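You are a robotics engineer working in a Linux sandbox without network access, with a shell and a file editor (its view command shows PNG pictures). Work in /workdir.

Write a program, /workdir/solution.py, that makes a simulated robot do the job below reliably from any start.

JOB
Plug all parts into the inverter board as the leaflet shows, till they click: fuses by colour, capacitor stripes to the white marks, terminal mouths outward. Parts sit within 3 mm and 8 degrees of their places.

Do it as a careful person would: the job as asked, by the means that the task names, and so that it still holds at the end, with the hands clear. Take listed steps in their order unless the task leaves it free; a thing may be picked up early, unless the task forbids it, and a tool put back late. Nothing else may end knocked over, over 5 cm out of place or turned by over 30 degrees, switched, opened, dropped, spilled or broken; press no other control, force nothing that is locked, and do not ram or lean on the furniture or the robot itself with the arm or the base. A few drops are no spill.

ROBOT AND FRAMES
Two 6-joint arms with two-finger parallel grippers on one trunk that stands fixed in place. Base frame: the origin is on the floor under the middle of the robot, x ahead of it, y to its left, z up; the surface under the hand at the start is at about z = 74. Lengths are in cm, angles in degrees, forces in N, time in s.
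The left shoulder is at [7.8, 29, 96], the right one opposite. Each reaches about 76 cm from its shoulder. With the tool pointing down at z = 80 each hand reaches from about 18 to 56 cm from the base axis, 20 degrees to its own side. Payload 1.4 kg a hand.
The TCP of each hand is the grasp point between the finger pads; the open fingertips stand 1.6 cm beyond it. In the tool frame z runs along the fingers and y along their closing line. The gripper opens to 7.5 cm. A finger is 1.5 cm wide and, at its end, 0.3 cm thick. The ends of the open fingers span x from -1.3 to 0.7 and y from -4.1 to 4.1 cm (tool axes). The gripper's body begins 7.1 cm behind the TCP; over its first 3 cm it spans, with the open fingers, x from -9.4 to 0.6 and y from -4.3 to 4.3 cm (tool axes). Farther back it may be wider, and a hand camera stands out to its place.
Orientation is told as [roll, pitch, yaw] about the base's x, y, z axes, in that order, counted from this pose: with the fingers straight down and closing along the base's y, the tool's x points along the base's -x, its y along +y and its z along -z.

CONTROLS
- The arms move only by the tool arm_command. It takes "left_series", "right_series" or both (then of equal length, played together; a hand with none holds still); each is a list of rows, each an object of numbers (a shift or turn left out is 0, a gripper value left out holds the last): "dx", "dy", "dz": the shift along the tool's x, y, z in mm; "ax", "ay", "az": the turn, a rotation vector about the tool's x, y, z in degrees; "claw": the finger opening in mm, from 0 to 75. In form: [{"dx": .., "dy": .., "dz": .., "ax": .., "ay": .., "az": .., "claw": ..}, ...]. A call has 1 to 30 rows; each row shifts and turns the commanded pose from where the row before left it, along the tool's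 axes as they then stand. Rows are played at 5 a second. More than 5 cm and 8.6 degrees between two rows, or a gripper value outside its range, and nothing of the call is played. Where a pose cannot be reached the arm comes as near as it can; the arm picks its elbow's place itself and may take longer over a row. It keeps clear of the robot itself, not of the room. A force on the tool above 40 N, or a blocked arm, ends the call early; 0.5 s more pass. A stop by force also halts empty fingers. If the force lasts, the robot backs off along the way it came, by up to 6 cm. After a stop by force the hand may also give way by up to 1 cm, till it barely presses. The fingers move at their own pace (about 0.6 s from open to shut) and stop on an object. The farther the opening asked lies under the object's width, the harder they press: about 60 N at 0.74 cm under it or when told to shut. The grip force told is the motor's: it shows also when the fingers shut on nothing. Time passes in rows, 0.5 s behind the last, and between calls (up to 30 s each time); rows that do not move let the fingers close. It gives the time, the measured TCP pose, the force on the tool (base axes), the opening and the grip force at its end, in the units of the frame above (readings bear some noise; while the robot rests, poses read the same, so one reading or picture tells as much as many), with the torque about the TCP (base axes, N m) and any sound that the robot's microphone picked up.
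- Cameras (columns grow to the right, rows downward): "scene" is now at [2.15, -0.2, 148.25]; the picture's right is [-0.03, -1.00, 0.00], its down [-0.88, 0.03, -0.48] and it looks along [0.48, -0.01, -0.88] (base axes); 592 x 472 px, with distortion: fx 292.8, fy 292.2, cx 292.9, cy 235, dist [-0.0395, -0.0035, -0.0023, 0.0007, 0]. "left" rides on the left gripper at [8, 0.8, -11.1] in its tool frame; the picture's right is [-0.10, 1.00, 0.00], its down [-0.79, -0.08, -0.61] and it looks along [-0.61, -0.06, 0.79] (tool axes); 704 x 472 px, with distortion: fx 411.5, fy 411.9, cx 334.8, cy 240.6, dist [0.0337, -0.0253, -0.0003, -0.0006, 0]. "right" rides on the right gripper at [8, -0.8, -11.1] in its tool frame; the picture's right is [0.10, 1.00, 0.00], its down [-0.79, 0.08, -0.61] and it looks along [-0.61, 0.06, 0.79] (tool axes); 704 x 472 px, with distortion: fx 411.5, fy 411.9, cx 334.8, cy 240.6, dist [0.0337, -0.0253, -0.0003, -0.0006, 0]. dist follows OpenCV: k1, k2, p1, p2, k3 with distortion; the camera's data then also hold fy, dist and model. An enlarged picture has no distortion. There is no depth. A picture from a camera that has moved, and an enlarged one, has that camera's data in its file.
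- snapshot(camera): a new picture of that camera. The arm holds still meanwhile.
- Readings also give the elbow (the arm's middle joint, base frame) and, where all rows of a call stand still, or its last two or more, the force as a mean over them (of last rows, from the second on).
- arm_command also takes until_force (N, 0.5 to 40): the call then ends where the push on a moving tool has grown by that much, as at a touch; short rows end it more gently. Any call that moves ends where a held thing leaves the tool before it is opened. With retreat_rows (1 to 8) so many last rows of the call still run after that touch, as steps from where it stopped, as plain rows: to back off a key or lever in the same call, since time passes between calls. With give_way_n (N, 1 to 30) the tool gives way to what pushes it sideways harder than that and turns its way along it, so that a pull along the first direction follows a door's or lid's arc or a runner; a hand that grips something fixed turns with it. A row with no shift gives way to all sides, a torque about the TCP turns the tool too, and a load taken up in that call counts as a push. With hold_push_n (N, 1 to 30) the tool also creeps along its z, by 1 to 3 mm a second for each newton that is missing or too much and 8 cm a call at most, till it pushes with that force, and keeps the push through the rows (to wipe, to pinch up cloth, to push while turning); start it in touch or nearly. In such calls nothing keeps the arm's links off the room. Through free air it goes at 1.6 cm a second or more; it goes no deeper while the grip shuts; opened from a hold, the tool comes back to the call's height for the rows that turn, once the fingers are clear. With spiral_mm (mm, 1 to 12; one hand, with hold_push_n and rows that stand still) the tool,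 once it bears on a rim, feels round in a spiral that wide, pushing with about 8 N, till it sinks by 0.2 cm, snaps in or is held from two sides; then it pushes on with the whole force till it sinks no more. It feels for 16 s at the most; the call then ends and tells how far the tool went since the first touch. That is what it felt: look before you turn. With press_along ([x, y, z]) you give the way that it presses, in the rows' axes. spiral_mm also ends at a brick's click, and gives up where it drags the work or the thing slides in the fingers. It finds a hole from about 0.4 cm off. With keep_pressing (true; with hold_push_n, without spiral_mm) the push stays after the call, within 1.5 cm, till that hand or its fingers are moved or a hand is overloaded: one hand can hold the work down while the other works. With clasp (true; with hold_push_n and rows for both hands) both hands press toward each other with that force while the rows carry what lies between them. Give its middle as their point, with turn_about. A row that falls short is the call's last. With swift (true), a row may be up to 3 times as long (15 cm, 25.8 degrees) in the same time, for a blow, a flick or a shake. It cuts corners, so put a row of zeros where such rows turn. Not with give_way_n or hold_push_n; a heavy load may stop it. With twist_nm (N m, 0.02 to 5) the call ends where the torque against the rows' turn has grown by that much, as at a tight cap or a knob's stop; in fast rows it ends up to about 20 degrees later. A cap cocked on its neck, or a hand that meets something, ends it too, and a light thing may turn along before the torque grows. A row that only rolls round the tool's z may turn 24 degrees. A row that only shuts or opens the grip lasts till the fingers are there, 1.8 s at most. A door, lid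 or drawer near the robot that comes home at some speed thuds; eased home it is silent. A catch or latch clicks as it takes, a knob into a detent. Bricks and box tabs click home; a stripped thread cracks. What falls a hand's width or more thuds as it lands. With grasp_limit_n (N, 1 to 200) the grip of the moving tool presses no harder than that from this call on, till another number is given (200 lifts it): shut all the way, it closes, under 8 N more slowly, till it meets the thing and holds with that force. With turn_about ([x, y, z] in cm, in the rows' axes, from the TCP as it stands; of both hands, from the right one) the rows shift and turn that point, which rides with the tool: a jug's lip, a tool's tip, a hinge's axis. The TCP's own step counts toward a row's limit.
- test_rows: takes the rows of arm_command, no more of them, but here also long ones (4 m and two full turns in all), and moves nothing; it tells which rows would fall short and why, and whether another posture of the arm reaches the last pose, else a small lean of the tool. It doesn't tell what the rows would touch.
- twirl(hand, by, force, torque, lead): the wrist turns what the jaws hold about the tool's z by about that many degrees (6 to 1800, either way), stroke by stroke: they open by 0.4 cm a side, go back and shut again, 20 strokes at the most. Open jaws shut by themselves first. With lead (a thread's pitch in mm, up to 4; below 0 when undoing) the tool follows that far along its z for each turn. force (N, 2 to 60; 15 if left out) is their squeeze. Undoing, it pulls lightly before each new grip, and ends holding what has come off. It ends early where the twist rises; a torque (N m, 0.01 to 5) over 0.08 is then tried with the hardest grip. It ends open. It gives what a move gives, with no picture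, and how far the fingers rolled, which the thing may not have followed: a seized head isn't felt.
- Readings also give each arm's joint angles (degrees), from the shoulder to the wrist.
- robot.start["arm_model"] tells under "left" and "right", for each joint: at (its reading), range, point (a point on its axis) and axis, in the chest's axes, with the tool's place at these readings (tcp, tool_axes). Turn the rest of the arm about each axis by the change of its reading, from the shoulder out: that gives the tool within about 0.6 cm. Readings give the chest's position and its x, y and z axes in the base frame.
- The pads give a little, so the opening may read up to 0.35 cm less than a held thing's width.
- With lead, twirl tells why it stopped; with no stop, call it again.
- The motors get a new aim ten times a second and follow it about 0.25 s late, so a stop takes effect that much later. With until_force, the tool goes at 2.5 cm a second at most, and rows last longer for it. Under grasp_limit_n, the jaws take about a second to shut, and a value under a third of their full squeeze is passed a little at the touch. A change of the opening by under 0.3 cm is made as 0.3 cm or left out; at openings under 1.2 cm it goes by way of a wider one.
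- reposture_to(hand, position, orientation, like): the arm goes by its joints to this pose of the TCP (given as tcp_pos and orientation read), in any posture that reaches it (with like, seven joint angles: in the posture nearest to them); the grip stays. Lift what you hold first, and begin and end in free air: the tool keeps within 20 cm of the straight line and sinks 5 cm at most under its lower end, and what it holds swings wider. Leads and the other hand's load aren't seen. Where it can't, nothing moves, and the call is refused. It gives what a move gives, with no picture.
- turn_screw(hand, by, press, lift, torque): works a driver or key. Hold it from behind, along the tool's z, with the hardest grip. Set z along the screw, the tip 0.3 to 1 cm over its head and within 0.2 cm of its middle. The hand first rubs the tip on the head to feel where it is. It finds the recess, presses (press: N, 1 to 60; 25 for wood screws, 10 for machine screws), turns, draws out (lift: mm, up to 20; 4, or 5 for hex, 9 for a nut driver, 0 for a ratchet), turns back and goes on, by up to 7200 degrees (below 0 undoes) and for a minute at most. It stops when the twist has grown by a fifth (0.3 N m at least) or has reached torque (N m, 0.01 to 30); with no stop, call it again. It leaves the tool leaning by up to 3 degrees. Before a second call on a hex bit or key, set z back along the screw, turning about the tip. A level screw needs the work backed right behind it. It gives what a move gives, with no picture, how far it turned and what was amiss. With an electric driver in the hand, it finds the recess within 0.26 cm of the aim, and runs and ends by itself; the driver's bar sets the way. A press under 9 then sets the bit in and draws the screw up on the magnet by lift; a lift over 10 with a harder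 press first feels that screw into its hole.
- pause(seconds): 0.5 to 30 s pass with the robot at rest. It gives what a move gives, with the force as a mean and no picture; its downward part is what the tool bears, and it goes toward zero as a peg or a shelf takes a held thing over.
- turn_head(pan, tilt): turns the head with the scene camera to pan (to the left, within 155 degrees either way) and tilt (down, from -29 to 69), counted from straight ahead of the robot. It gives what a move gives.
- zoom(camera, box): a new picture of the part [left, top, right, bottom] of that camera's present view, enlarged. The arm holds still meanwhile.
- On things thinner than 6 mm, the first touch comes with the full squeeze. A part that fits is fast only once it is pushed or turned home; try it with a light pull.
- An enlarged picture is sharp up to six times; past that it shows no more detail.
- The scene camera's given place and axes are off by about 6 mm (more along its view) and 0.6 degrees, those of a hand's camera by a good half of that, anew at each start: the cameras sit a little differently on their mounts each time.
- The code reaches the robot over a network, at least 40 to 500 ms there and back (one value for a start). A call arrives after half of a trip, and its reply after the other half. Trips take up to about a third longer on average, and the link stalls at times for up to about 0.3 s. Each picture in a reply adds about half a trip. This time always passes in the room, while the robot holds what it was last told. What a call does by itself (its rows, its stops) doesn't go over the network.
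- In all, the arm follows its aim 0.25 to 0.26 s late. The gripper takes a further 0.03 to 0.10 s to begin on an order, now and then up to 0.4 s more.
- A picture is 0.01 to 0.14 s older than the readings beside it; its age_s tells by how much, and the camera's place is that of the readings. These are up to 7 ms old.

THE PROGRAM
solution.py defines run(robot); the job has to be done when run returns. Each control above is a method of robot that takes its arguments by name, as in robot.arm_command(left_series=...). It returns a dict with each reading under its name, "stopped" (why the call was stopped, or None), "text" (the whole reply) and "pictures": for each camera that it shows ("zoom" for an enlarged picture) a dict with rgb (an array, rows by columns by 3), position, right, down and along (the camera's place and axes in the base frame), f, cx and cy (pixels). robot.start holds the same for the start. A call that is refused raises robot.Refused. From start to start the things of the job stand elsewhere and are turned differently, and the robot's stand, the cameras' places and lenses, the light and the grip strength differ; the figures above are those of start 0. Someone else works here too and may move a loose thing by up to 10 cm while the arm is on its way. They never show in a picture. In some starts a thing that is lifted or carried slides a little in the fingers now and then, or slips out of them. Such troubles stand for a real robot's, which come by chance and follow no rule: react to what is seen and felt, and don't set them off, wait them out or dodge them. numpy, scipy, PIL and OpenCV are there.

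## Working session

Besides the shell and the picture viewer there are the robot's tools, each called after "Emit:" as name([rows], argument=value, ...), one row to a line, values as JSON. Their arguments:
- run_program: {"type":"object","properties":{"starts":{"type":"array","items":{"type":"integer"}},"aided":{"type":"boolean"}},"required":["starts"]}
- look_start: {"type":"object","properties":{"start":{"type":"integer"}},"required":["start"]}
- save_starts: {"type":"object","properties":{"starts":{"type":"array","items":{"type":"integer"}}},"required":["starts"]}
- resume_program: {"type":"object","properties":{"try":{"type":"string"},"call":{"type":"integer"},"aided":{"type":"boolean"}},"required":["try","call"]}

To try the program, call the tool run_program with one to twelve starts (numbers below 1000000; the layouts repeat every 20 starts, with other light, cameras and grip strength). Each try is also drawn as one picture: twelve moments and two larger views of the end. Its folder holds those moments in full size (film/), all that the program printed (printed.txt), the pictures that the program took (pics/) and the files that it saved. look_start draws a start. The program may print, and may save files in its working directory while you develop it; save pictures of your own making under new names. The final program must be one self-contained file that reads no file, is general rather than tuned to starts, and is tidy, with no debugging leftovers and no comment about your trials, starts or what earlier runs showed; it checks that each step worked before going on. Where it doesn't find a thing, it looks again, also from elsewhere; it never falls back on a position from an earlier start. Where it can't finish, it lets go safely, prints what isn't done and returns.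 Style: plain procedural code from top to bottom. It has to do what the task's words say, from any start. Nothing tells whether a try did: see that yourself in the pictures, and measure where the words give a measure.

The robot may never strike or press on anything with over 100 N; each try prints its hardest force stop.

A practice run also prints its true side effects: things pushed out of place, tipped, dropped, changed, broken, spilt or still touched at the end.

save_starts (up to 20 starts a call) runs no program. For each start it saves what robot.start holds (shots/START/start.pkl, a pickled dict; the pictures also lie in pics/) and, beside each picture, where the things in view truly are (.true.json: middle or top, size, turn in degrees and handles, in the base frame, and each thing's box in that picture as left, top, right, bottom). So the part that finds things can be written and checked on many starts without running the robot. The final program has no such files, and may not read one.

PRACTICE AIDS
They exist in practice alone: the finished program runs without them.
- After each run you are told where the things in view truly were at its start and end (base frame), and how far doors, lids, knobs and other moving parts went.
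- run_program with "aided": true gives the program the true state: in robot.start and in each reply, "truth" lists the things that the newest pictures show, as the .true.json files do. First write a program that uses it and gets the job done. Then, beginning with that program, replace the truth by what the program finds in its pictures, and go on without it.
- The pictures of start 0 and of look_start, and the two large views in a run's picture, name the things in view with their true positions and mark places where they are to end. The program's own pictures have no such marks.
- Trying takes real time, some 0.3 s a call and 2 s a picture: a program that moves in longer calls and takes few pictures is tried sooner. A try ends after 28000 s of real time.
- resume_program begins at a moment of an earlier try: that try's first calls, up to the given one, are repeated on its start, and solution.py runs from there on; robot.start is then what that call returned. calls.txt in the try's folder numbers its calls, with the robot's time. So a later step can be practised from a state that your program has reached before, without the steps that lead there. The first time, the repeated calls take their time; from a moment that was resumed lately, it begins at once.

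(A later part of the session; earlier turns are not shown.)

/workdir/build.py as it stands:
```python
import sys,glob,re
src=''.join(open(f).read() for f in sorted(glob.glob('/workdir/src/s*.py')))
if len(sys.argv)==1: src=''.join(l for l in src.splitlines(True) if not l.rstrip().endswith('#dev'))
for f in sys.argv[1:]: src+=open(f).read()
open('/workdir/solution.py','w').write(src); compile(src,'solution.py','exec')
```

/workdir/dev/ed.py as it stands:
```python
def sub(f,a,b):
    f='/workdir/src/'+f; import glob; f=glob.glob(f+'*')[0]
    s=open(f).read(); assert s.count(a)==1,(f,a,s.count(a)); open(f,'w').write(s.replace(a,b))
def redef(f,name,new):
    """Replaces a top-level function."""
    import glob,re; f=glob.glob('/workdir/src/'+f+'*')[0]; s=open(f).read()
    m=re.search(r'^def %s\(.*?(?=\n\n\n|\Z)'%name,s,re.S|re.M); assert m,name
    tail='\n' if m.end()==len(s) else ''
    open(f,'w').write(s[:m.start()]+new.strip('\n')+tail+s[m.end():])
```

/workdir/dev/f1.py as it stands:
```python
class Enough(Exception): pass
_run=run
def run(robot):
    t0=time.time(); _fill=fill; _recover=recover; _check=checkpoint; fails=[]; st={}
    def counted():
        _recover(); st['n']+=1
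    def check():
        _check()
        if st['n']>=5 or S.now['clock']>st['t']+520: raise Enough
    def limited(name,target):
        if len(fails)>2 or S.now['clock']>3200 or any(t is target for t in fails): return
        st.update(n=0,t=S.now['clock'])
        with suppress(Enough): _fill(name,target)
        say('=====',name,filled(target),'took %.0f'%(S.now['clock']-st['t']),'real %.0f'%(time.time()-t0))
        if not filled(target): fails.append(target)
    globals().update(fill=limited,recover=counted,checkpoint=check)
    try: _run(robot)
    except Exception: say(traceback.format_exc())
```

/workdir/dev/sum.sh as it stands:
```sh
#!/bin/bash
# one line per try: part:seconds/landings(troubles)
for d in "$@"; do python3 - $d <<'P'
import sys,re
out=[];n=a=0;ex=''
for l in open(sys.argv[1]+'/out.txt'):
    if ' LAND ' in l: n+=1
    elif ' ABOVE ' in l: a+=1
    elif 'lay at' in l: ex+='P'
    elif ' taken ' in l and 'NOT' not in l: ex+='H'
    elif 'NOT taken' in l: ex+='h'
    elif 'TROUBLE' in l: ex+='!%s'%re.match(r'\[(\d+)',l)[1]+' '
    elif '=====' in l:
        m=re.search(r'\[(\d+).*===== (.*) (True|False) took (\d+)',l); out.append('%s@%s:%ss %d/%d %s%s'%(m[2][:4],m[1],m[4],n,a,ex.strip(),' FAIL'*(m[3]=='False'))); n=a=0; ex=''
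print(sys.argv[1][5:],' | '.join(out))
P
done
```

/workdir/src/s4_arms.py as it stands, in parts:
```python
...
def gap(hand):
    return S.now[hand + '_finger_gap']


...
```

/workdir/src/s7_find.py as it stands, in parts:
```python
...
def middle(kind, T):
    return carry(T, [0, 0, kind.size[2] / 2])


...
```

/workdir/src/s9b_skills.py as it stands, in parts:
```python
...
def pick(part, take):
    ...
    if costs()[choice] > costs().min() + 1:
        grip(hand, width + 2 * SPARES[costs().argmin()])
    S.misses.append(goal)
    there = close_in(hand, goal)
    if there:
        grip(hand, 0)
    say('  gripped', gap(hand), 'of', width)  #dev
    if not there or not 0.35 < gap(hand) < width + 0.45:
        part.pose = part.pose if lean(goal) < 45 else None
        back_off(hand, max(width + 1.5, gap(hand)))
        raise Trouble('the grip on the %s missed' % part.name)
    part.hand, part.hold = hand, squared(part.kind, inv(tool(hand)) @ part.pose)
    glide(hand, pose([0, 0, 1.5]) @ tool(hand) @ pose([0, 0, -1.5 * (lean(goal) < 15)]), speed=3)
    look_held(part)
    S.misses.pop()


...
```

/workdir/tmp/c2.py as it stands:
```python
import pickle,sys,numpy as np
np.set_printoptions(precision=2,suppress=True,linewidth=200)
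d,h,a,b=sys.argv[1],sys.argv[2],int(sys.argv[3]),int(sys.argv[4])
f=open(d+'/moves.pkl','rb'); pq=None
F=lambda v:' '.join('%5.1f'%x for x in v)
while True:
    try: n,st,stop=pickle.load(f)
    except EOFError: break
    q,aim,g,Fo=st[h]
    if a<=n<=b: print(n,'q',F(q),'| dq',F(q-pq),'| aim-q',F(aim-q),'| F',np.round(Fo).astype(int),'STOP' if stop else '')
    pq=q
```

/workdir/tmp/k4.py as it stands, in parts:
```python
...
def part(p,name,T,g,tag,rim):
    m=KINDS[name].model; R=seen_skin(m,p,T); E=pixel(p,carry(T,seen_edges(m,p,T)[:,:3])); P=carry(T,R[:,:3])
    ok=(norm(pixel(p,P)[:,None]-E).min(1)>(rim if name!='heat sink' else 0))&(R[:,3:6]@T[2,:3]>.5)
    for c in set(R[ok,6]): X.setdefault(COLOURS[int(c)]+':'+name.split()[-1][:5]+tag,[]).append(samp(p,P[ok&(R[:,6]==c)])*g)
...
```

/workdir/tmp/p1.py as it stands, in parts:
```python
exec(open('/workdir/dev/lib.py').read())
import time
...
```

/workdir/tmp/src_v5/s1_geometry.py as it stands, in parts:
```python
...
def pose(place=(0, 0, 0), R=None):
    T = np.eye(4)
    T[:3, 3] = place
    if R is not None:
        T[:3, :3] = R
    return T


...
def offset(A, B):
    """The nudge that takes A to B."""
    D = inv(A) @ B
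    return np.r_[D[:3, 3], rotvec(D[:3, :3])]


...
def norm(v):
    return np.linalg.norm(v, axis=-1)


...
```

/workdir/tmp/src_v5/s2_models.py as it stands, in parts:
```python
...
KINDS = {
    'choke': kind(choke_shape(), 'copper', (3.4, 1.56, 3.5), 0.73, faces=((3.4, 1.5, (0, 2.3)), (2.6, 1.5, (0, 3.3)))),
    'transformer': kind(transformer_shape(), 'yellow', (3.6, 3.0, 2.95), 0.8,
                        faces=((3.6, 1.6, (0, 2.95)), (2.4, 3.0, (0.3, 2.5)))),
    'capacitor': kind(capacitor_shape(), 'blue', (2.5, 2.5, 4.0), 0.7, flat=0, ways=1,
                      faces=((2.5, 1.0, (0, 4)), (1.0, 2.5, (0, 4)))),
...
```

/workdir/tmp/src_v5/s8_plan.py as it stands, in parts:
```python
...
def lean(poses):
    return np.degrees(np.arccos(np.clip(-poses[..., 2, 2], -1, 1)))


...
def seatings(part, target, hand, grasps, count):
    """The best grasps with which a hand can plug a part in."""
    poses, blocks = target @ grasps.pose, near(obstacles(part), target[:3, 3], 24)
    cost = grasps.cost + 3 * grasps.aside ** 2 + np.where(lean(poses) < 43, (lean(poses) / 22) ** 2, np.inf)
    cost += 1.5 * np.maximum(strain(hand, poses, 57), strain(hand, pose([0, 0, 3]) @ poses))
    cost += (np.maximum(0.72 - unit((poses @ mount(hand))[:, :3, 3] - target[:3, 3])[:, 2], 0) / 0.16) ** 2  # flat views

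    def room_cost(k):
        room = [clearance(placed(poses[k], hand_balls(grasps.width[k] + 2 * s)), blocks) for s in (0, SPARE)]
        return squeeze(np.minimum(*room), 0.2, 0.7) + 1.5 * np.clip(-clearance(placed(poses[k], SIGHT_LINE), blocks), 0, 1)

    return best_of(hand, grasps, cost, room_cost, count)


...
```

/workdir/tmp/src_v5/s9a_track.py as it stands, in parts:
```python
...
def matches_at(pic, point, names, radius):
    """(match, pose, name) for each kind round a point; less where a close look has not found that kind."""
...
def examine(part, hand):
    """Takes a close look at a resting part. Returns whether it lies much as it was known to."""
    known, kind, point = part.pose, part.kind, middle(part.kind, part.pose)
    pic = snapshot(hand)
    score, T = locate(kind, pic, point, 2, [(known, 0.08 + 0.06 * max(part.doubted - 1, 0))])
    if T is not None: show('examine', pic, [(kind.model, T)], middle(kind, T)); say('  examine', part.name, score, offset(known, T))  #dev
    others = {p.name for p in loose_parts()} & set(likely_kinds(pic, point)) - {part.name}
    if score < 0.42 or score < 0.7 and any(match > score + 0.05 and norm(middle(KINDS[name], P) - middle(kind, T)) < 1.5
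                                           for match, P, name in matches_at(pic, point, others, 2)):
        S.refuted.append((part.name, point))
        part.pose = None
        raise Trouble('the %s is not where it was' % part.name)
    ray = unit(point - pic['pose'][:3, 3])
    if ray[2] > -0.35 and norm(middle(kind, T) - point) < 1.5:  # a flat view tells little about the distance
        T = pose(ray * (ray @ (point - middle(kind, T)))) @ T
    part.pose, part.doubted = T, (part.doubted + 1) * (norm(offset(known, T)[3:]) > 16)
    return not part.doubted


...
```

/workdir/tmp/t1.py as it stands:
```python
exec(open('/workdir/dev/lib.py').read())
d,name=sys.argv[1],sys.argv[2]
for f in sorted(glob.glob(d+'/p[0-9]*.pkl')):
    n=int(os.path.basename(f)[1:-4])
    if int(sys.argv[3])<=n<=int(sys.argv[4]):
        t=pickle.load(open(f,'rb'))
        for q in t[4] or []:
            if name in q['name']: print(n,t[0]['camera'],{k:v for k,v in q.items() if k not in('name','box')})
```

```bash
cd /workdir && for d in runs/02[3-8]_* runs/03[12]_*; do [ -f $d/out.txt ] && awk -v d=${d#runs/} '/held choke/{g=$6} / LAND /{s=s" "substr(g,1,3)} /===== choke/{print d":"s; exit}' $d/out.txt; done | tr '\n' ';'; sed -n 143,160p src/s2_models.py; grep -n "KINDS\['capacitor'\]" src/*.py | cut -c1-170
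```

```text
023_start0: 1.4;023_start1: 1.4 1.4 1.4 1.4 1.4 1.4 1.4 1.4 1.4 1.4 1.4 1.4 1.4 1.4 1.4 1.4 1.4 1.4 1.4 1.4 1.4 1.4 1.4 1.4 1.4 1.4 1.4 1.4 1.4;023_start2: 1.3;023_start4: 1.4 1.4;023_start6: 1.3;023_start7: 1.3;028_start1: 1.4;028_start10: 1.4;028_start13: 1.4 1.4 1.4 1.4 1.4 1.4 1.4 1.4 1.4 1.4 1.4 1.4;028_start6: 1.3 1.3 1.3;031_start1: 1.4 1.4;031_start13: 1.4;031_start3: 1.4;031_start7: 1.3;032_start11: 2.9 2.9 2.9 2.9 2.9 2.9 2.9 2.9 2.9 2.9 1.4;032_start12: 1.4;032_start15: 1.4;032_start16: 1.4 1.4;032_start17: 1.4;032_start18: 1.4 1.4;032_start19: 1.4;

KINDS = {
    'choke': kind(choke_shape(), 'copper', (3.4, 1.56, 3.5), 0.73, faces=((3.4, 1.5, (0, 2.3)), (2.6, 1.5, (0, 3.3)))),
    'transformer': kind(transformer_shape(), 'yellow', (3.6, 3.0, 2.95), 0.8,
                        faces=((3.6, 1.6, (0, 2.95)), (2.4, 3.0, (0.3, 2.5)))),
    'capacitor': kind(capacitor_shape(), 'blue', (2.5, 2.5, 4.0), 0.7, flat=0, ways=1,
                      faces=((2.5, 1.0, (0, 4)), (1.0, 2.5, (0, 4)))),
    'driver': kind(driver_shape(), 'red', (4.4, 1.16, 2.8), 0.73, ways=1),
    'heat sink': kind(heat_sink_shape(), 'grey', (4.6, 2.4, 3.4), 0.8),
    'relay': kind(relay_shape(), 'grey', (2.78, 2.05, 3.3), 0.8),
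    'yellow fuse': kind(fuse_shape('yellow'), 'yellow', (2.9, 0.86, 2.17), 1.1),
    'green fuse': kind(fuse_shape('green'), 'green', (2.9, 0.86, 2.17), 1.1),
    'orange fuse': kind(fuse_shape('orange'), 'orange', (2.9, 0.86, 2.17), 1.1),
    'terminal': kind(terminal_shape(), 'green', (1.58, 2.38, 1.87), 0.83, flat=0, ways=1),
}

# The leaflet's steps, in order. Places are in the board's frame: x along it toward the terminals, z up from its face.
src/s7_find.py:69:    if kind is KINDS['capacitor']:
src/s7_find.py:75:        likely = stuck or up[2, kind.flat] > 0.9 or kind is KINDS['capacitor'] and abs(up[2, 2]) < 0.1
src/s8_plan.py:27:        spins = [turn(z=spin) for spin in (range(0, 90, 15) if kind is KINDS['capacitor'] else [0])]
src/s9a_track.py:128:    if kind is KINDS['capacitor'] and abs(across[2]) < 0.7:
src/s9a_track.py:139:    angles = range(30, 360, 30) if kind is KINDS['capacitor'] else [180] * (kind.ways == 1)
src/s9a_track.py:166:    roll, centre = 8 * (kind is KINDS['capacitor']), middle(kind, known)
```

```bash
cd /workdir && export OMP_NUM_THREADS=1 && python3 - <<'E'
import sys; sys.path.insert(0,'/workdir/dev')
from ed import *
sub('s8',"""** 2  # flat views
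""","""** 2  # flat views
    cost += 14 * (part.kind is KINDS['choke']) * abs(grasps.pose[:, 0, 1])  # gripped across, its ring may roll
""")
E
timeout 550 python3 tmp/p1.py 11 15 4 2>&1 | cut -c1-250 | tail -8; python3 build.py dev/tail.py dev/f1.py
```

```text
11 [42.5 -9.5] 28s chok:l0P>l0H/0,73 tran:r53(24)P>l0H/0,56 capa:r10/10,66 capa:l19/19,55 capa:l0H/10,60 heat:r0/0,65 driv:l10H/10,111 rela:r10H/30,60 rela:l40(10)H/0,103 oran:r3H/10,55 gree:l0/0,57 yell:l0/0,74 term:r0/0,90 term:l10H/10,117
15 [42.5  0.5] 30s chok:l9H/10,55 tran:l40H/19,49 capa:l0/0,56 capa:l0/0,62 capa:l20P>r10H/10,74 heat:l9H/10,63 driv:r0/0,82 rela:r0/0,56 rela:l0H/0,73 oran:r13(8)H/0,76 gree:l7H/10,63 yell:l0/0,98 term:r0/0,78 term:r0/0,94
4 [37.5 -4.5] 41s chok:l9H/0,76 tran:r0/0,56 capa:l0/0,58 capa:l0/0,72 capa:l14H/10,57 heat:r0H/30,61 driv:r29(11)H/10,67 rela:r0/0,87 rela:r10H/19,61 oran:l17P>l0H/10,102 gree:l0/0,88 yell:l0/0,100 term:l20P>l10H/10,113 term:l18(6)P>l10H/10,125
```

Emit:
run_program(starts=[15,28,29,25,22,24], aided=true)

```text
start 15: the program ran to its end; ended at 1086 s after 538 calls; force stops 0; side effects: none; picture: runs/033_start15/film.png
truly, at the start (base frame, cm): smoothing capacitor middle [62.4, 29.4, 75.2], turned 23.0 degrees; smoothing capacitor middle [36.9, 21.8, 77.0], turned -90.0 degrees; smoothing capacitor middle [44.1, 21.8, 77.0], turned -90.0 degrees; heat sink middle [25.4, 3.0, 75.2], turned 76.0 degrees; drive transformer middle [56.2, -8.3, 75.5], turned 31.0 degrees; ring choke middle [54.1, 40.1, 74.8], turned 85.0 degrees; changeover relay middle [29.1, -9.3, 75.0], turned -175.0 degrees; changeover relay middle [36.9, -28.3, 76.6], turned -90.0 degrees; blade fuse middle [29.7, 28.6, 75.9], turned -90.0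 degrees; blade fuse middle [45.5, 35.7, 74.4], turned -24.0 degrees; blade fuse middle [31.4, 7.2, 74.4], turned 35.0 degrees; driver module middle [36.8, -21.5, 76.4], turned -90.0 degrees; terminal plug middle [44.1, -28.3, 75.9], turned -90.0 degrees; terminal plug middle [29.7, -28.4, 75.9], turned -90.0 degrees; multimeter middle [28.5, 56.5, 75.1], turned -90.0 degrees; tray middle [34.5, 44.0, 75.1], turned -90.0 degrees
truly, at the end (base frame, cm): smoothing capacitor middle [47.7, 10.5, 77.9], turned -90.0 degrees; smoothing capacitor middle [47.7, 0.9, 77.9], turned -90.0 degrees; smoothing capacitor middle [47.7, 5.7, 77.9], turned -90.0 degrees; heat sink middle [47.9, -6.0, 77.5], turned -90.0 degrees; drive transformer middle [42.3, 10.0, 77.4], turned -90.0 degrees; ring choke middle [42.3, 4.1, 77.6], turned -90.0 degrees; changeover relay middle [42.5, -6.5, 78.5], turned -90.0 degrees; changeover relay middle [42.5, -1.5, 78.5], turned -90.0 degrees; blade fuse middle [37.7, 10.7, 78.1], turned -90.0 degrees; blade fuse middle [37.7, 6.3, 78.1], turned -90.0 degrees; blade fuse middle [37.7, 1.9, 78.0], turned -90.0 degrees; driver module middle [37.5, -4.5, 78.1], turned -90.0 degrees; terminal plug middle [37.7, -11.3, 77.7], turned -90.0 degrees; terminal plug middle [42.7, -11.3, 77.6], turned -90.0 degrees; multimeter middle [28.5, 56.5, 75.1], turned -90.0 degrees; tray middle [34.6, 44.0, 75.1], turned -90.0 degrees
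Trying again: the right arm was stopped: out of reach
All parts are plugged in.

start 28: the program ran to its end; ended at 1738 s after 764 calls; force stops 0; side effects: none; picture: runs/033_start28/film.png
truly, at the start (base frame, cm): smoothing capacitor middle [54.9, 26.6, 75.2], turned -38.0 degrees; smoothing capacitor middle [31.9, 16.8, 77.0], turned -90.0 degrees; smoothing capacitor middle [41.7, 12.6, 75.2], turned 88.0 degrees; heat sink middle [60.0, -32.5, 75.2], turned -149.0 degrees; drive transformer middle [54.9, -15.6, 75.5], turned -103.0 degrees; ring choke middle [20.6, 0.3, 74.8], turned 11.0 degrees; changeover relay middle [54.4, -21.7, 75.0], turned 112.0 degrees; changeover relay middle [52.5, -4.3, 75.0], turned 161.0 degrees; blade fuse middle [26.9, 30.1, 74.4], turned 83.0 degrees; blade fuse middle [39.1, 23.6, 75.9], turned -90.0 degrees; blade fuse middle [24.7, 16.8, 75.9], turned -90.0 degrees; driver module middle [22.4, -15.6, 74.6], turned 6.0 degrees; terminal plug middle [36.9, -33.4, 75.9], turned -99.0 degrees; terminal plug middle [22.6, -31.2, 75.9], turned -99.0 degrees; parts holder middle [33.8, -29.5, 74.7], turned -99.0 degrees; parts holder middle [35.5, 20.2, 74.7], turned -90.0 degrees
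truly, at the end (base frame, cm): smoothing capacitor middle [42.7, 0.7, 77.9], turned -90.0 degrees; smoothing capacitor middle [42.7, -4.1, 77.9], turned -90.0 degrees; smoothing capacitor middle [42.7, 5.5, 77.9], turned -90.0 degrees; heat sink middle [42.9, -11.0, 77.5], turned -90.0 degrees; drive transformer middle [37.3, 5.0, 77.4], turned -90.0 degrees; ring choke middle [37.3, -1.0, 77.6], turned -90.0 degrees; changeover relay middle [37.5, -6.5, 78.5], turned -90.0 degrees; changeover relay middle [37.5, -11.5, 78.5], turned -90.0 degrees; blade fuse middle [32.7, 5.7, 78.1], turned -90.0 degrees; blade fuse middle [32.7, 1.3, 78.1], turned -90.0 degrees; blade fuse middle [32.7, -3.1, 78.0], turned -90.0 degrees; driver module middle [32.5, -9.5, 78.2], turned -90.0 degrees; terminal plug middle [37.7, -16.3, 77.7], turned -90.0 degrees; terminal plug middle [32.7, -16.3, 77.7], turned -90.0 degrees; multimeter middle [23.5, 51.5, 75.1], turned -90.0 degrees; fuse tin middle [34.0, 50.5, 75.0], turned -90.0 degrees
Trying again: the grip on the choke missed
Trying again: the grip on the choke missed
Trying again: the right arm was stopped: stopped in row 10 (right hand): the held thing left the tool; the commanded pose is now the measured one
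Trying again: no transformer is within reach
Trying again: the right arm was stopped: stopped in row 6 (right hand): the held thing left the tool; the commanded pose is now the measured one
Trying again: the grip on the driver missed
All parts are plugged in.

start 29: the program ran to its end; ended at 1364 s after 633 calls; force stops 0; side effects: none; picture: runs/033_start29/film.png
truly, at the start (base frame, cm): smoothing capacitor middle [51.3, 18.6, 77.0], turned -90.0 degrees; smoothing capacitor middle [36.9, 11.8, 77.0], turned -90.0 degrees; smoothing capacitor middle [39.4, 7.2, 75.2], turned -96.0 degrees; heat sink middle [58.2, -5.1, 75.2], turned 43.0 degrees; drive transformer middle [60.3, -25.5, 75.5], turned -103.0 degrees; ring choke middle [63.3, 16.1, 74.8], turned -113.0 degrees; changeover relay middle [57.8, -14.5, 75.0], turned -44.0 degrees; changeover relay middle [25.2, -20.6, 75.0], turned 72.0 degrees; blade fuse middle [29.7, 18.6, 75.9], turned -90.0 degrees; blade fuse middle [51.3, 24.8, 74.4], turned 24.0 degrees; blade fuse middle [24.0, 4.3, 74.4], turned -167.0 degrees; driver module middle [32.2, -4.5, 74.9], turned -105.0 degrees; terminal plug middle [47.4, -39.4, 75.9], turned -88.0 degrees; terminal plug middle [33.0, -39.9, 75.9], turned -88.0 degrees; parts holder middle [40.5, 15.2, 74.7], turned -90.0 degrees; tray middle [34.5, 34.0, 75.1], turned -90.0 degrees
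truly, at the end (base frame, cm): smoothing capacitor middle [47.7, -4.2, 77.9], turned -90.0 degrees; smoothing capacitor middle [47.7, -9.1, 77.9], turned -90.0 degrees; smoothing capacitor middle [47.7, 0.4, 77.9], turned -90.0 degrees; heat sink middle [47.9, -16.0, 77.5], turned -90.0 degrees; drive transformer middle [42.3, 0.0, 77.4], turned -90.0 degrees; ring choke middle [42.3, -5.9, 77.6], turned -90.0 degrees; changeover relay middle [42.5, -11.5, 78.5], turned -90.0 degrees; changeover relay middle [42.5, -16.5, 78.5], turned -90.0 degrees; blade fuse middle [37.7, 0.7, 78.0], turned -90.0 degrees; blade fuse middle [37.7, -3.7, 78.0], turned -90.0 degrees; blade fuse middle [37.7, -8.2, 78.1], turned -90.0 degrees; driver module middle [37.5, -14.5, 78.1], turned -90.0 degrees; terminal plug middle [37.7, -21.3, 77.7], turned -90.0 degrees; terminal plug middle [42.7, -21.3, 77.7], turned -90.0 degrees; multimeter middle [28.5, 46.5, 75.1], turned -90.0 degrees; fuse tin middle [39.0, 45.5, 75.0], turned -90.0 degrees
Trying again: no clear way for the left arm
All parts are plugged in.

start 25: the program ran to its end; ended at 1540 s after 705 calls; force stops 0; side effects: none; picture: runs/033_start25/film.png
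truly, at the start (base frame, cm): smoothing capacitor middle [64.9, 28.5, 75.2], turned 170.0 degrees; smoothing capacitor middle [34.3, 13.7, 77.0], turned -86.0 degrees; smoothing capacitor middle [41.5, 14.2, 77.0], turned -86.0 degrees; heat sink middle [57.3, -11.8, 75.2], turned -95.0 degrees; drive transformer middle [30.5, -4.4, 75.5], turned 9.0 degrees; ring choke middle [57.0, 18.9, 74.8], turned 106.0 degrees; changeover relay middle [29.3, -13.0, 75.0], turned 112.0 degrees; blade fuse middle [29.9, 29.3, 74.4], turned 112.0 degrees; blade fuse middle [54.2, 31.7, 74.4], turned -179.0 degrees; blade fuse middle [27.1, 13.1, 75.9], turned -86.0 degrees; driver module middle [53.6, -19.4, 74.6], turned 83.0 degrees; terminal plug middle [42.2, -33.9, 75.9], turned -90.0 degrees; terminal plug middle [27.8, -34.0, 75.9], turned -90.0 degrees; multimeter middle [28.5, 51.5, 75.1], turned -90.0 degrees; tray middle [34.5, 39.0, 75.1], turned -90.0 degrees; fuse tin middle [39.0, 50.5, 75.0], turned -90.0 degrees
truly, at the end (base frame, cm): smoothing capacitor middle [47.7, 5.5, 77.9], turned -90.0 degrees; smoothing capacitor middle [47.7, -4.1, 77.8], turned -90.0 degrees; smoothing capacitor middle [47.7, 0.7, 77.9], turned -90.0 degrees; heat sink middle [47.9, -11.0, 77.5], turned -90.0 degrees; drive transformer middle [42.3, 5.0, 77.4], turned -90.0 degrees; ring choke middle [42.3, -0.9, 77.6], turned -90.0 degrees; changeover relay middle [42.5, -11.6, 78.5], turned -90.0 degrees; changeover relay middle [42.5, -6.5, 78.5], turned -90.0 degrees; blade fuse middle [37.7, 5.7, 78.1], turned -90.0 degrees; blade fuse middle [37.7, 1.3, 78.1], turned -90.0 degrees; blade fuse middle [37.7, -3.1, 78.0], turned -90.0 degrees; driver module middle [37.5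, -9.5, 78.2], turned -90.0 degrees; terminal plug middle [37.7, -16.3, 77.7], turned -90.0 degrees; terminal plug middle [42.7, -16.3, 77.7], turned -90.0 degrees; multimeter middle [28.5, 51.5, 75.1], turned -90.0 degrees; fuse tin middle [39.0, 50.5, 75.0], turned -90.0 degrees
Trying again: the grip on the capacitor missed
Trying again: the grip on the capacitor missed
All parts are plugged in.

start 22: the program ran to its end; ended at 1436 s after 686 calls; force stops 0; side effects: none; picture: runs/033_start22/film.png
truly, at the start (base frame, cm): smoothing capacitor middle [60.5, 14.2, 75.2], turned -82.0 degrees; smoothing capacitor middle [36.9, 11.8, 77.0], turned -90.0 degrees; smoothing capacitor middle [44.1, 11.8, 77.0], turned -90.0 degrees; heat sink middle [58.8, -30.4, 75.2], turned 80.0 degrees; drive transformer middle [29.4, -10.0, 75.5], turned -174.0 degrees; ring choke middle [33.3, 24.6, 74.8], turned 78.0 degrees; changeover relay middle [56.5, 4.8, 75.0], turned 75.0 degrees; changeover relay middle [54.0, -19.6, 75.0], turned -93.0 degrees; blade fuse middle [29.7, 18.6, 75.9], turned -90.0 degrees; blade fuse middle [53.9, 26.8, 74.4], turned 126.0 degrees; blade fuse middle [25.7, 4.7, 74.4], turned 62.0 degrees; driver module middle [55.7, -6.0, 74.6], turned 87.0 degrees; terminal plug middle [43.2, -37.8, 75.9], turned -93.0 degrees; terminal plug middle [28.8, -36.9, 75.9], turned -93.0 degrees; parts holder middle [40.5, 15.2, 74.7], turned -90.0 degrees; parts holder middle [39.8, -34.1, 74.7], turned -93.0 degrees
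truly, at the end (base frame, cm): smoothing capacitor middle [47.7, 0.5, 77.9], turned -90.0 degrees; smoothing capacitor middle [47.7, -9.1, 77.9], turned -90.0 degrees; smoothing capacitor middle [47.7, -4.3, 77.9], turned -90.0 degrees; heat sink middle [47.9, -16.0, 77.5], turned -90.0 degrees; drive transformer middle [42.3, 0.0, 77.4], turned -90.0 degrees; ring choke middle [42.3, -5.9, 77.6], turned -90.0 degrees; changeover relay middle [42.5, -11.5, 78.5], turned -90.0 degrees; changeover relay middle [42.5, -16.5, 78.5], turned -90.0 degrees; blade fuse middle [37.7, 0.7, 78.1], turned -90.0 degrees; blade fuse middle [37.7, -3.7, 78.1], turned -90.0 degrees; blade fuse middle [37.7, -8.1, 78.0], turned -90.0 degrees; driver module middle [37.5, -14.5, 78.2], turned -90.0 degrees; terminal plug middle [37.7, -21.3, 77.7], turned -90.0 degrees; terminal plug middle [42.7, -21.3, 77.7], turned -90.0 degrees; multimeter middle [28.5, 46.5, 75.1], turned -90.0 degrees; fuse tin middle [39.0, 45.5, 75.0], turned -90.0 degrees
Trying again: the heat sink is not where it was
All parts are plugged in.

start 24: the program ran to its end; ended at 1340 s after 662 calls; force stops 1, the hardest at 40 N; side effects: none; picture: runs/033_start24/film.png
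truly, at the start (base frame, cm): smoothing capacitor middle [57.7, 19.8, 75.2], turned 34.0 degrees; smoothing capacitor middle [33.1, 18.4, 77.0], turned -89.0 degrees; smoothing capacitor middle [40.3, 18.5, 77.0], turned -89.0 degrees; heat sink middle [54.3, -19.0, 75.2], turned 22.0 degrees; drive transformer middle [38.2, -26.8, 76.5], turned -94.0 degrees; ring choke middle [51.1, 7.2, 74.8], turned 0.0 degrees; changeover relay middle [57.7, -34.7, 75.0], turned -87.0 degrees; changeover relay middle [30.6, -33.1, 76.6], turned -94.0 degrees; blade fuse middle [25.8, 25.0, 75.9], turned -89.0 degrees; blade fuse middle [40.2, 25.3, 75.9], turned -89.0 degrees; blade fuse middle [23.3, 4.3, 74.4], turned 98.0 degrees; driver module middle [21.3, -2.9, 74.6], turned -13.0 degrees; terminal plug middle [50.2, 1.5, 74.8], turned -94.0 degrees; terminal plug middle [19.9, -16.5, 74.8], turned -76.0 degrees; multimeter middle [23.5, 51.5, 75.1], turned -90.0 degrees; tray middle [29.5, 39.0, 75.1], turned -90.0 degrees
truly, at the end (base frame, cm): smoothing capacitor middle [42.7, 5.5, 77.9], turned -90.0 degrees; smoothing capacitor middle [42.7, -4.2, 77.9], turned -90.0 degrees; smoothing capacitor middle [42.7, 0.7, 77.9], turned -90.0 degrees; heat sink middle [42.9, -11.0, 77.5], turned -90.0 degrees; drive transformer middle [37.3, 5.0, 77.4], turned -90.0 degrees; ring choke middle [37.3, -0.9, 77.6], turned -90.0 degrees; changeover relay middle [37.5, -11.5, 78.5], turned -90.0 degrees; changeover relay middle [37.4, -6.5, 78.5], turned -90.0 degrees; blade fuse middle [32.7, 5.7, 78.1], turned -90.0 degrees; blade fuse middle [32.7, 1.3, 78.0], turned -90.0 degrees; blade fuse middle [32.7, -3.1, 78.0], turned -90.0 degrees; driver module middle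 [32.5, -9.5, 78.2], turned -90.0 degrees; terminal plug middle [37.7, -16.3, 77.7], turned -90.0 degrees; terminal plug middle [32.7, -16.3, 77.7], turned -90.0 degrees; multimeter middle [23.5, 51.5, 75.1], turned -90.0 degrees; fuse tin middle [34.0, 50.5, 75.0], turned -90.0 degrees
Trying again: no clear way for the left arm
All parts are plugged in.
```

```bash
cd /workdir; dev/sum.sh runs/033_* | tr '|' '\n' | grep "!\|033" | tr '\n' '|'; echo; f(){ grep -v "held \|moved [0-9-]" $1/out.txt | grep -B$2 "TROUBLE" | cut -c1-200; }; f runs/033_start15 4; f runs/033_start29 3; f runs/033_start24 3; f runs/033_start25 6; grep -c "guard says" runs/033_*/out.txt
```

```text
033_start15 chok@112:152s 2/2 H | tran@180:129s 2/3 H!158 |033_start22 chok@100:158s 1/1 H | heat@361:166s 2/2 P!296 H |033_start24 chok@130:186s 3/4 H | rela@460:178s 3/3 !395 H |033_start25 chok@106:163s 1/1 H | capa@306:217s 1/1 !227 !236 HPH |033_start28 chok@137:217s 1/1 !79 !88 PH | tran@270:330s 1/1 !146 !175 !208 PH | driv@493:140s 2/2 !439 H |033_start29 chok@121:185s 1/1 PH | tran@162:105s 1/1 !132 H |
[152 335s]   side views 107 [0.68 .71 .74]
[153 335s]   text: every row is in reach
[157 346s]  ABOVE 0 aim [-.00 -.00] place [0.18 -.12 .99 -.24 -.54 .04] seat [0.03 -.09 -.10 -.19 .11 -.09] lean 20.06 watched True
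[158 348s]   text: right hand out of reach, approached as far as the arm can: row 3 (row 3: the arm would meet the other arm; short by 0.9 cm and 0.0 degrees)
[158 348s] TROUBLE the right arm was stopped: out of reach
[129 310s] OPTIONS transformer right direct 12.26 handover 3.46 limit 12.26
[132 314s]   text: left hand would fall short: row 22, 23 (row 22: the arm would meet the other arm; short by 0.6 cm and 1.0 degrees; another posture of the arm reaches the last pose)
[132 314s]   guard says no left -0.79
[132 314s] TROUBLE no clear way for the left arm
[390 779s]   close_in [-.34 .09 -.10 .03 -.35 -.07] F=[-7  0  2]
[391 780s]   gripped 2.70 of 2.78
[393 782s] OPTIONS relay right direct 12.10 handover 5.27 limit 12.10
[395 789s] TROUBLE no clear way for the left arm
[217 505s] FETCH capacitor left cost 6.97 at [66 29 75] lean 29.92 w 2.50
[218 505s]   text: every row is in reach
[221 515s]   examine capacitor 0.55 [-.03 -1.49 3.96 -.49 2.82 .09]
[223 523s]   half way [-.10 -.03 .00 .09 -.10 .23] F=[-12  -1   0] open 4.97
[224 525s]   close_in [0.02 .13 -.12 -.07 .00 -.07] F=[-11   0   1]
[225 527s]   gripped 0.00 of 2.50
[227 531s] TROUBLE the grip on the capacitor missed
[228 533s] FETCH capacitor left cost 8.72 at [70 29 75] lean 42.74 w 2.50
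[230 536s]   examine capacitor 0.66 [0.00 -.08 .83 .49 -2.66 -.10]
[232 543s]   half way [-.05 -.04 .13 .06 -.24 -.14] F=[-9  0  3] open 5.00
[233 545s]   close_in [0.02 .10 -.06 .06 .09 -.03] F=[-10   1   1]
[234 547s]   gripped 0.00 of 2.50
[236 550s] TROUBLE the grip on the capacitor missed
runs/033_start15/out.txt:0
runs/033_start22/out.txt:0
runs/033_start24/out.txt:0
runs/033_start25/out.txt:0
runs/033_start28/out.txt:0
runs/033_start29/out.txt:1
```

```bash
cd /workdir && grep -v "held \|moved [0-9-]\|every row" runs/033_start28/out.txt | grep -B6 "TROUBLE" | cut -c1-170
```

```text
[70 116s] FETCH choke left cost 14.74 at [20 .61 75] lean 24.00 w 4.24
[73 201s]   examine choke 1.00 [-.44 .00 -.07 1.03 .21 .76]
[75 206s]   half way [0.09 .05 -.00 .04 .09 .01] F=[1 0 3] open 6.77
[76 208s]   close_in [0.04 -.01 -.78 .15 -.08 .07] F=[2 2 8]
[77 210s]   close_in [0.04 -.01 -.77 .14 -.08 -.04] F=[1 3 9]
[77 210s]   gripped 6.72 of 4.24
[79 213s] TROUBLE the grip on the choke missed
[80 215s] FETCH choke left cost 16.38 at [20 .59 75] lean 24.00 w 4.95
[83 221s]   examine choke 0.99 [0.02 -.00 .05 .30 .01 .14]
[84 225s]   half way [-.03 .06 -.09 .07 -.11 -.32] F=[2 0 2] open 7.06
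[85 227s]   close_in [0.08 -.01 -.82 -.27 -.02 -.73] F=[ 1  3 12]
[86 229s]   close_in [0.08 .01 -.82 -.27 -.05 -.61] F=[ 1  5 11]
[86 229s]   gripped 7.01 of 4.95
[88 232s] TROUBLE the grip on the choke missed
--
[141 345s]   half way [-.47 .46 -.25 -.89 -1.03 .03] F=[-6 -1  2] open 6.10
[142 347s]   close_in [0.05 -.13 .11 .16 .24 -.18] F=[-7 -2  1]
[143 349s]   gripped 3.53 of 3.60
[145 351s] OPTIONS transformer right direct 12.05 handover 5.12 limit 12.05
[154 365s]   missing {'transformer'}
[175 436s]   survey done; missing {'transformer'}
[175 436s] TROUBLE no transformer is within reach
--
[429 1046s] FETCH driver right cost 14.99 at [22 -15 75] lean 24.00 w 3.55
[433 1061s]   examine driver 1.13 [-.28 -.07 -.24 -3.12 -.24 -.55]
[435 1066s]   half way [0.10 -.06 .14 .03 .16 .05] F=[ 0 -2  2] open 6.00
[436 1068s]   close_in [0.09 -.10 -.89 .02 .20 .12] F=[ 2 -2 11]
[437 1070s]   close_in [0.08 -.10 -.87 -.02 .11 .11] F=[ 2 -2 11]
[437 1070s]   gripped 5.95 of 3.55
[439 1073s] TROUBLE the grip on the driver missed
```

```bash
cd /workdir && export OMP_NUM_THREADS=1; rm -f tmp/m.png; cat tmp/c4.py; python3 tmp/t1.py runs/033_start25 capacitor 215 245 | grep -v "77.9\|77.8" | cut -c1-110; python3 tmp/t1.py runs/033_start28 transformer 138 215 | sed "s/'size.*'yaw/yaw/; s/'foot.*//" | awk '{k=$4 $5 $6; if(k!=p) print; p=k}'; grep "^\[1[4-9][0-9] \|^\[20[0-9] " runs/033_start28/out.txt | grep -v "every row" | cut -c1-160; python3 tmp/c4.py runs/033_start25 221 230
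```

```text
exec(open('/workdir/dev/lib.py').read())
d=sys.argv[1]; ims=[]
for n in map(int,sys.argv[2:]):
    p=pic_at(d,n); print(n,p['file'])
    ims.append(cv2.resize(overlay(p,[(q.kind.model,q.pose if q.hand is None else tool(q.hand)@q.hold) for q in S.parts if (q.pose is not None or q.hand) and not q.seated]),None,fx=.9,fy=.9,interpolation=cv2.INTER_AREA))
h=max(i.shape[0] for i in ims); w=max(i.shape[1] for i in ims)
ims=[cv2.copyMakeBorder(i,0,h-i.shape[0],0,w-i.shape[1],0) for i in ims]
if len(ims)%2: ims.append(ims[0]*0)
cv2.imwrite('tmp/m.png',np.vstack([np.hstack(ims[i:i+2]) for i in range(0,len(ims),2)]))
221 left {'centre': [73.0, 28.4, 75.3], 'size': [2.5, 2.5, 4.7], 'yaw': 82.0, 'tilt': 90, 'foot_top_z': [73.9,
230 left {'centre': [73.0, 28.4, 75.3], 'size': [2.5, 2.5, 4.7], 'yaw': 82.0, 'tilt': 90, 'foot_top_z': [73.9,
239 left {'centre': [73.0, 28.4, 75.3], 'size': [2.5, 2.5, 4.7], 'yaw': 82.0, 'tilt': 90, 'foot_top_z': [73.9,
241 left {'centre': [73.0, 28.4, 75.3], 'size': [2.5, 2.5, 4.7], 'yaw': 82.0, 'tilt': 90, 'foot_top_z': [73.9,
243 left {'centre': [73.0, 28.4, 75.3], 'size': [2.5, 2.5, 4.7], 'yaw': 82.0, 'tilt': 90, 'foot_top_z': [73.9,
139 right {'centre': [54.9, -15.6, 75.5], yaw': -103.0, 'tilt': 90, 
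145 right {'centre': [55.0, -15.6, 76.4], yaw': -103.0, 'tilt': 90, 
150 scene {'centre': [52.0, -4.0, 75.5], yaw': -97.0, 'tilt': 90, 
207 right {'centre': [51.6, -4.4, 76.4], yaw': -97.0, 'tilt': 91, 
212 scene {'centre': [47.8, -1.6, 76.0], yaw': -113.0, 'tilt': 94, 
[141 345s]   half way [-.47 .46 -.25 -.89 -1.03 .03] F=[-6 -1  2] open 6.10
[142 347s]   close_in [0.05 -.13 .11 .16 .24 -.18] F=[-7 -2  1]
[143 349s]   gripped 3.53 of 3.60
[145 351s]   held transformer gap 3.53 [1.07 1.14] [1.06 1.13] [1.06 1.13] [0.75 .88] [0.76 .93]
[145 351s]      moved 1.14 [-.02 .02 -.11 -.31 -.10 -.14]
[145 351s] OPTIONS transformer right direct 12.05 handover 5.12 limit 12.05
[146 356s]   text: stopped in row 10 (right hand): the held thing left the tool; the commanded pose is now the measured one
[146 356s] TROUBLE the right arm was stopped: stopped in row 10 (right hand): the held thing left the tool; the commanded pose is now the measured one
[154 365s]   missing {'transformer'}
[175 436s]   survey done; missing {'transformer'}
[175 436s] TROUBLE no transformer is within reach
[198 446s]   found yellow fuse 1.15 [27 31 74] up [-.01 1.00 -.01] yaw 83
[198 446s]   found capacitor 1.12 [53 27 75] up [1.00 -.05 .03] yaw 142
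[198 446s]   found terminal 1.11 [22 -31 76] up [0.00 -.06 1.00] yaw -99
[198 446s]   found terminal 1.09 [36 -33 76] up [0.01 -.05 1.00] yaw -99
[198 446s]   found driver 1.08 [22 -15 75] up [-.02 1.00 .03] yaw 6
[198 446s]   found capacitor 1.07 [32 17 77] up [0.01 -.06 1.00] yaw -89
[198 446s]   found relay 1.06 [54 -21 75] up [0.01 1.00 -.07] yaw 112
[198 446s]   found capacitor 1.03 [41 13 75] up [0.03 -1.00 .02] yaw -91
[198 446s]   found green fuse 1.00 [38 24 76] up [-.02 -.04 1.00] yaw -89
[198 446s]   found heat sink 0.97 [58 -31 75] up [0.07 1.00 .02] yaw -149
[198 446s]   found transformer 0.94 [51 -3.26 75] up [0.00 1.00 -.01] yaw 84
[198 446s]   found orange fuse 0.92 [24 18 76] up [0.02 -.05 1.00] yaw -90
[198 446s]   missing {'relay'}
[199 446s]   found relay 0.59 [54 -3.73 75] up [0.11 .99 -.03] yaw 164
[199 446s]   survey done; missing set()
[199 446s] FETCH transformer right cost 3.52 at [51 -3.26 75] lean 19.57 w 3.60
[201 509s]   examine transformer 0.92 [-.19 -.08 .60 -2.84 -.33 -.13]
[203 514s]   half way [-.59 .26 -.16 -.64 -.78 .17] F=[-4 -2  2] open 6.10
[204 516s]   close_in [0.13 .03 .05 .01 .03 .11] F=[-8 -3  1]
[205 518s]   gripped 3.53 of 3.60
[207 520s]   held transformer gap 3.53 [0.83 .86] [0.83 .87] [0.83 .87] [0.61 .76] [0.68 .80]
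[207 520s]      moved 0.87 [0.01 -.07 -.00 .08 .09 -.15]
[207 520s] OPTIONS transformer right direct 12.05 handover 2.56 limit 12.05
[208 524s]   text: stopped in row 6 (right hand): the held thing left the tool; the commanded pose is now the measured one
[208 524s] TROUBLE the right arm was stopped: stopped in row 6 (right hand): the held thing left the tool; the commanded pose is now the measured one
221 runs/033_start25/pics/258_left.png
230 runs/033_start25/pics/267_left.png
```

View /workdir/tmp/m.png

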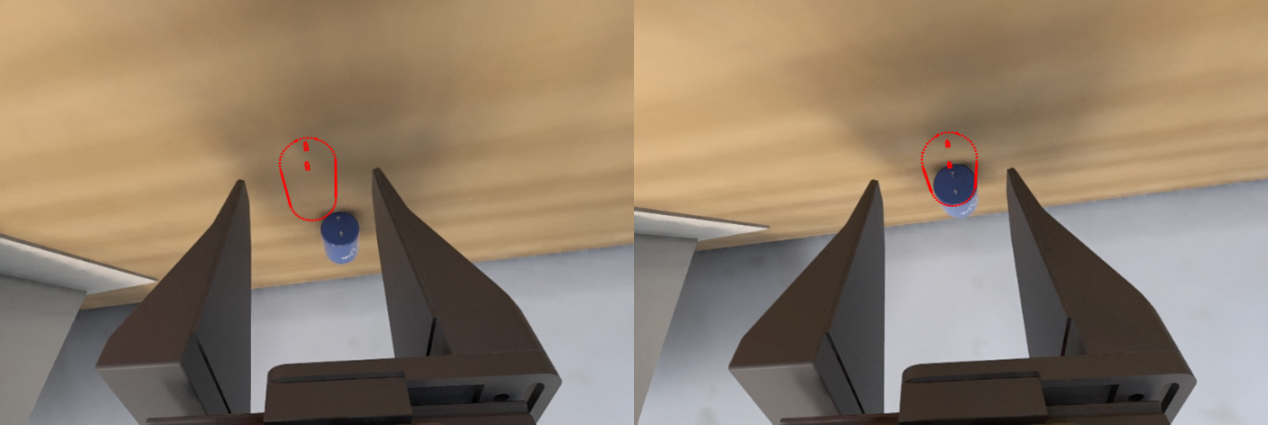

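```bash
cd /workdir && export OMP_NUM_THREADS=1; rm -f tmp/m.png; python3 - <<'E'
import sys; sys.path.insert(0,'/workdir/dev')
from ed import *
sub('s9a',"""    if score < 0.42 or score < 0.7 and any(match > score + 0.05 and norm(middle(KINDS[name], P) - middle(kind, T)) < 1.5
                                           for match, P, name in matches_at(pic, point, others, 2)):
""","""    shifted = T is None or norm(middle(kind, T) - point) > 1.8
    if score < (0.8 if shifted else 0.42) or score < 0.7 and any(
            match > score + 0.05 and norm(middle(KINDS[name], P) - middle(kind, T)) < 1.5
            for match, P, name in matches_at(pic, point, others, 2)):
""")
sub('s9a',"if ray[2] > -0.35 and norm(middle(kind, T) - point) < 1.5:","if ray[2] > -0.35 and not shifted:")
sub('s9a',"(part.doubted + 1) * (norm(offset(known, T)[3:]) > 16)","(part.doubted + 1) * (shifted or norm(offset(known, T)[3:]) > 16)")
sub('s9b',"part.pose = part.pose if lean(goal) < 45 else None","part.pose = part.pose if lean(goal) < 45 and gap(hand) > 0.35 else None")
E
grep -h "gripped .* of 3.60" runs/03*/out.txt | awk '{print $4}' | tr '\n' ' '; echo; grep -c "left the tool" runs/03*/out.txt runs/028*/out.txt| grep -v ":0"; python3 tmp/c4.py runs/033_start28 145 207 73 433;  python3 tmp/c2.py runs/033_start28 left 75 77; python3 tmp/c2.py runs/033_start28 right 435 437
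```

```text
3.53 3.54 3.54 3.54 3.54 3.54 3.54 3.54 3.55 3.54 3.54 3.53 3.55 3.54 3.53 3.54 3.54 3.53 3.53 2.86 3.51 
runs/031_start13/out.txt:2
runs/033_start28/out.txt:4
145 runs/033_start28/pics/178_right.png
207 runs/033_start28/pics/245_right.png
73 runs/033_start28/pics/096_left.png
433 runs/033_start28/pics/483_right.png
75 q  47.4  46.4  97.9  51.0  71.3  53.3 | dq   1.0   1.3   2.2  -3.6  -0.1   1.3 | aim-q   0.3   1.3   0.4  -0.7   0.1   0.7 | F [1 0 3] 
76 q  47.8  47.0  98.5  49.4  71.3  53.7 | dq   0.4   0.6   0.6  -1.6  -0.0   0.4 | aim-q   0.6   2.2   0.9  -2.0  -0.1   1.1 | F [2 2 8] 
77 q  47.8  47.0  98.5  49.4  71.3  53.8 | dq  -0.0   0.0   0.0  -0.0   0.0   0.1 | aim-q   0.6   2.1   1.0  -2.0  -0.1   0.9 | F [1 3 9] 
435 q  30.6  40.3 113.0  51.0  82.3  23.5 | dq   0.4   1.5   2.8  -3.5  -0.4   0.2 | aim-q   0.5   0.9   0.1  -0.3  -0.7   0.7 | F [ 0 -2  2] 
436 q  30.7  40.8 113.5  50.0  82.2  23.6 | dq   0.0   0.5   0.6  -1.0  -0.0   0.1 | aim-q   0.8   1.9   1.1  -2.5  -0.1   0.9 | F [ 2 -2 11] 
437 q  30.7  40.8 113.6  49.8  82.2  23.6 | dq  -0.0  -0.1   0.1  -0.2  -0.0  -0.0 | aim-q   0.7   2.1   1.2  -2.5  -0.1   0.9 | F [ 2 -2 11] 
```

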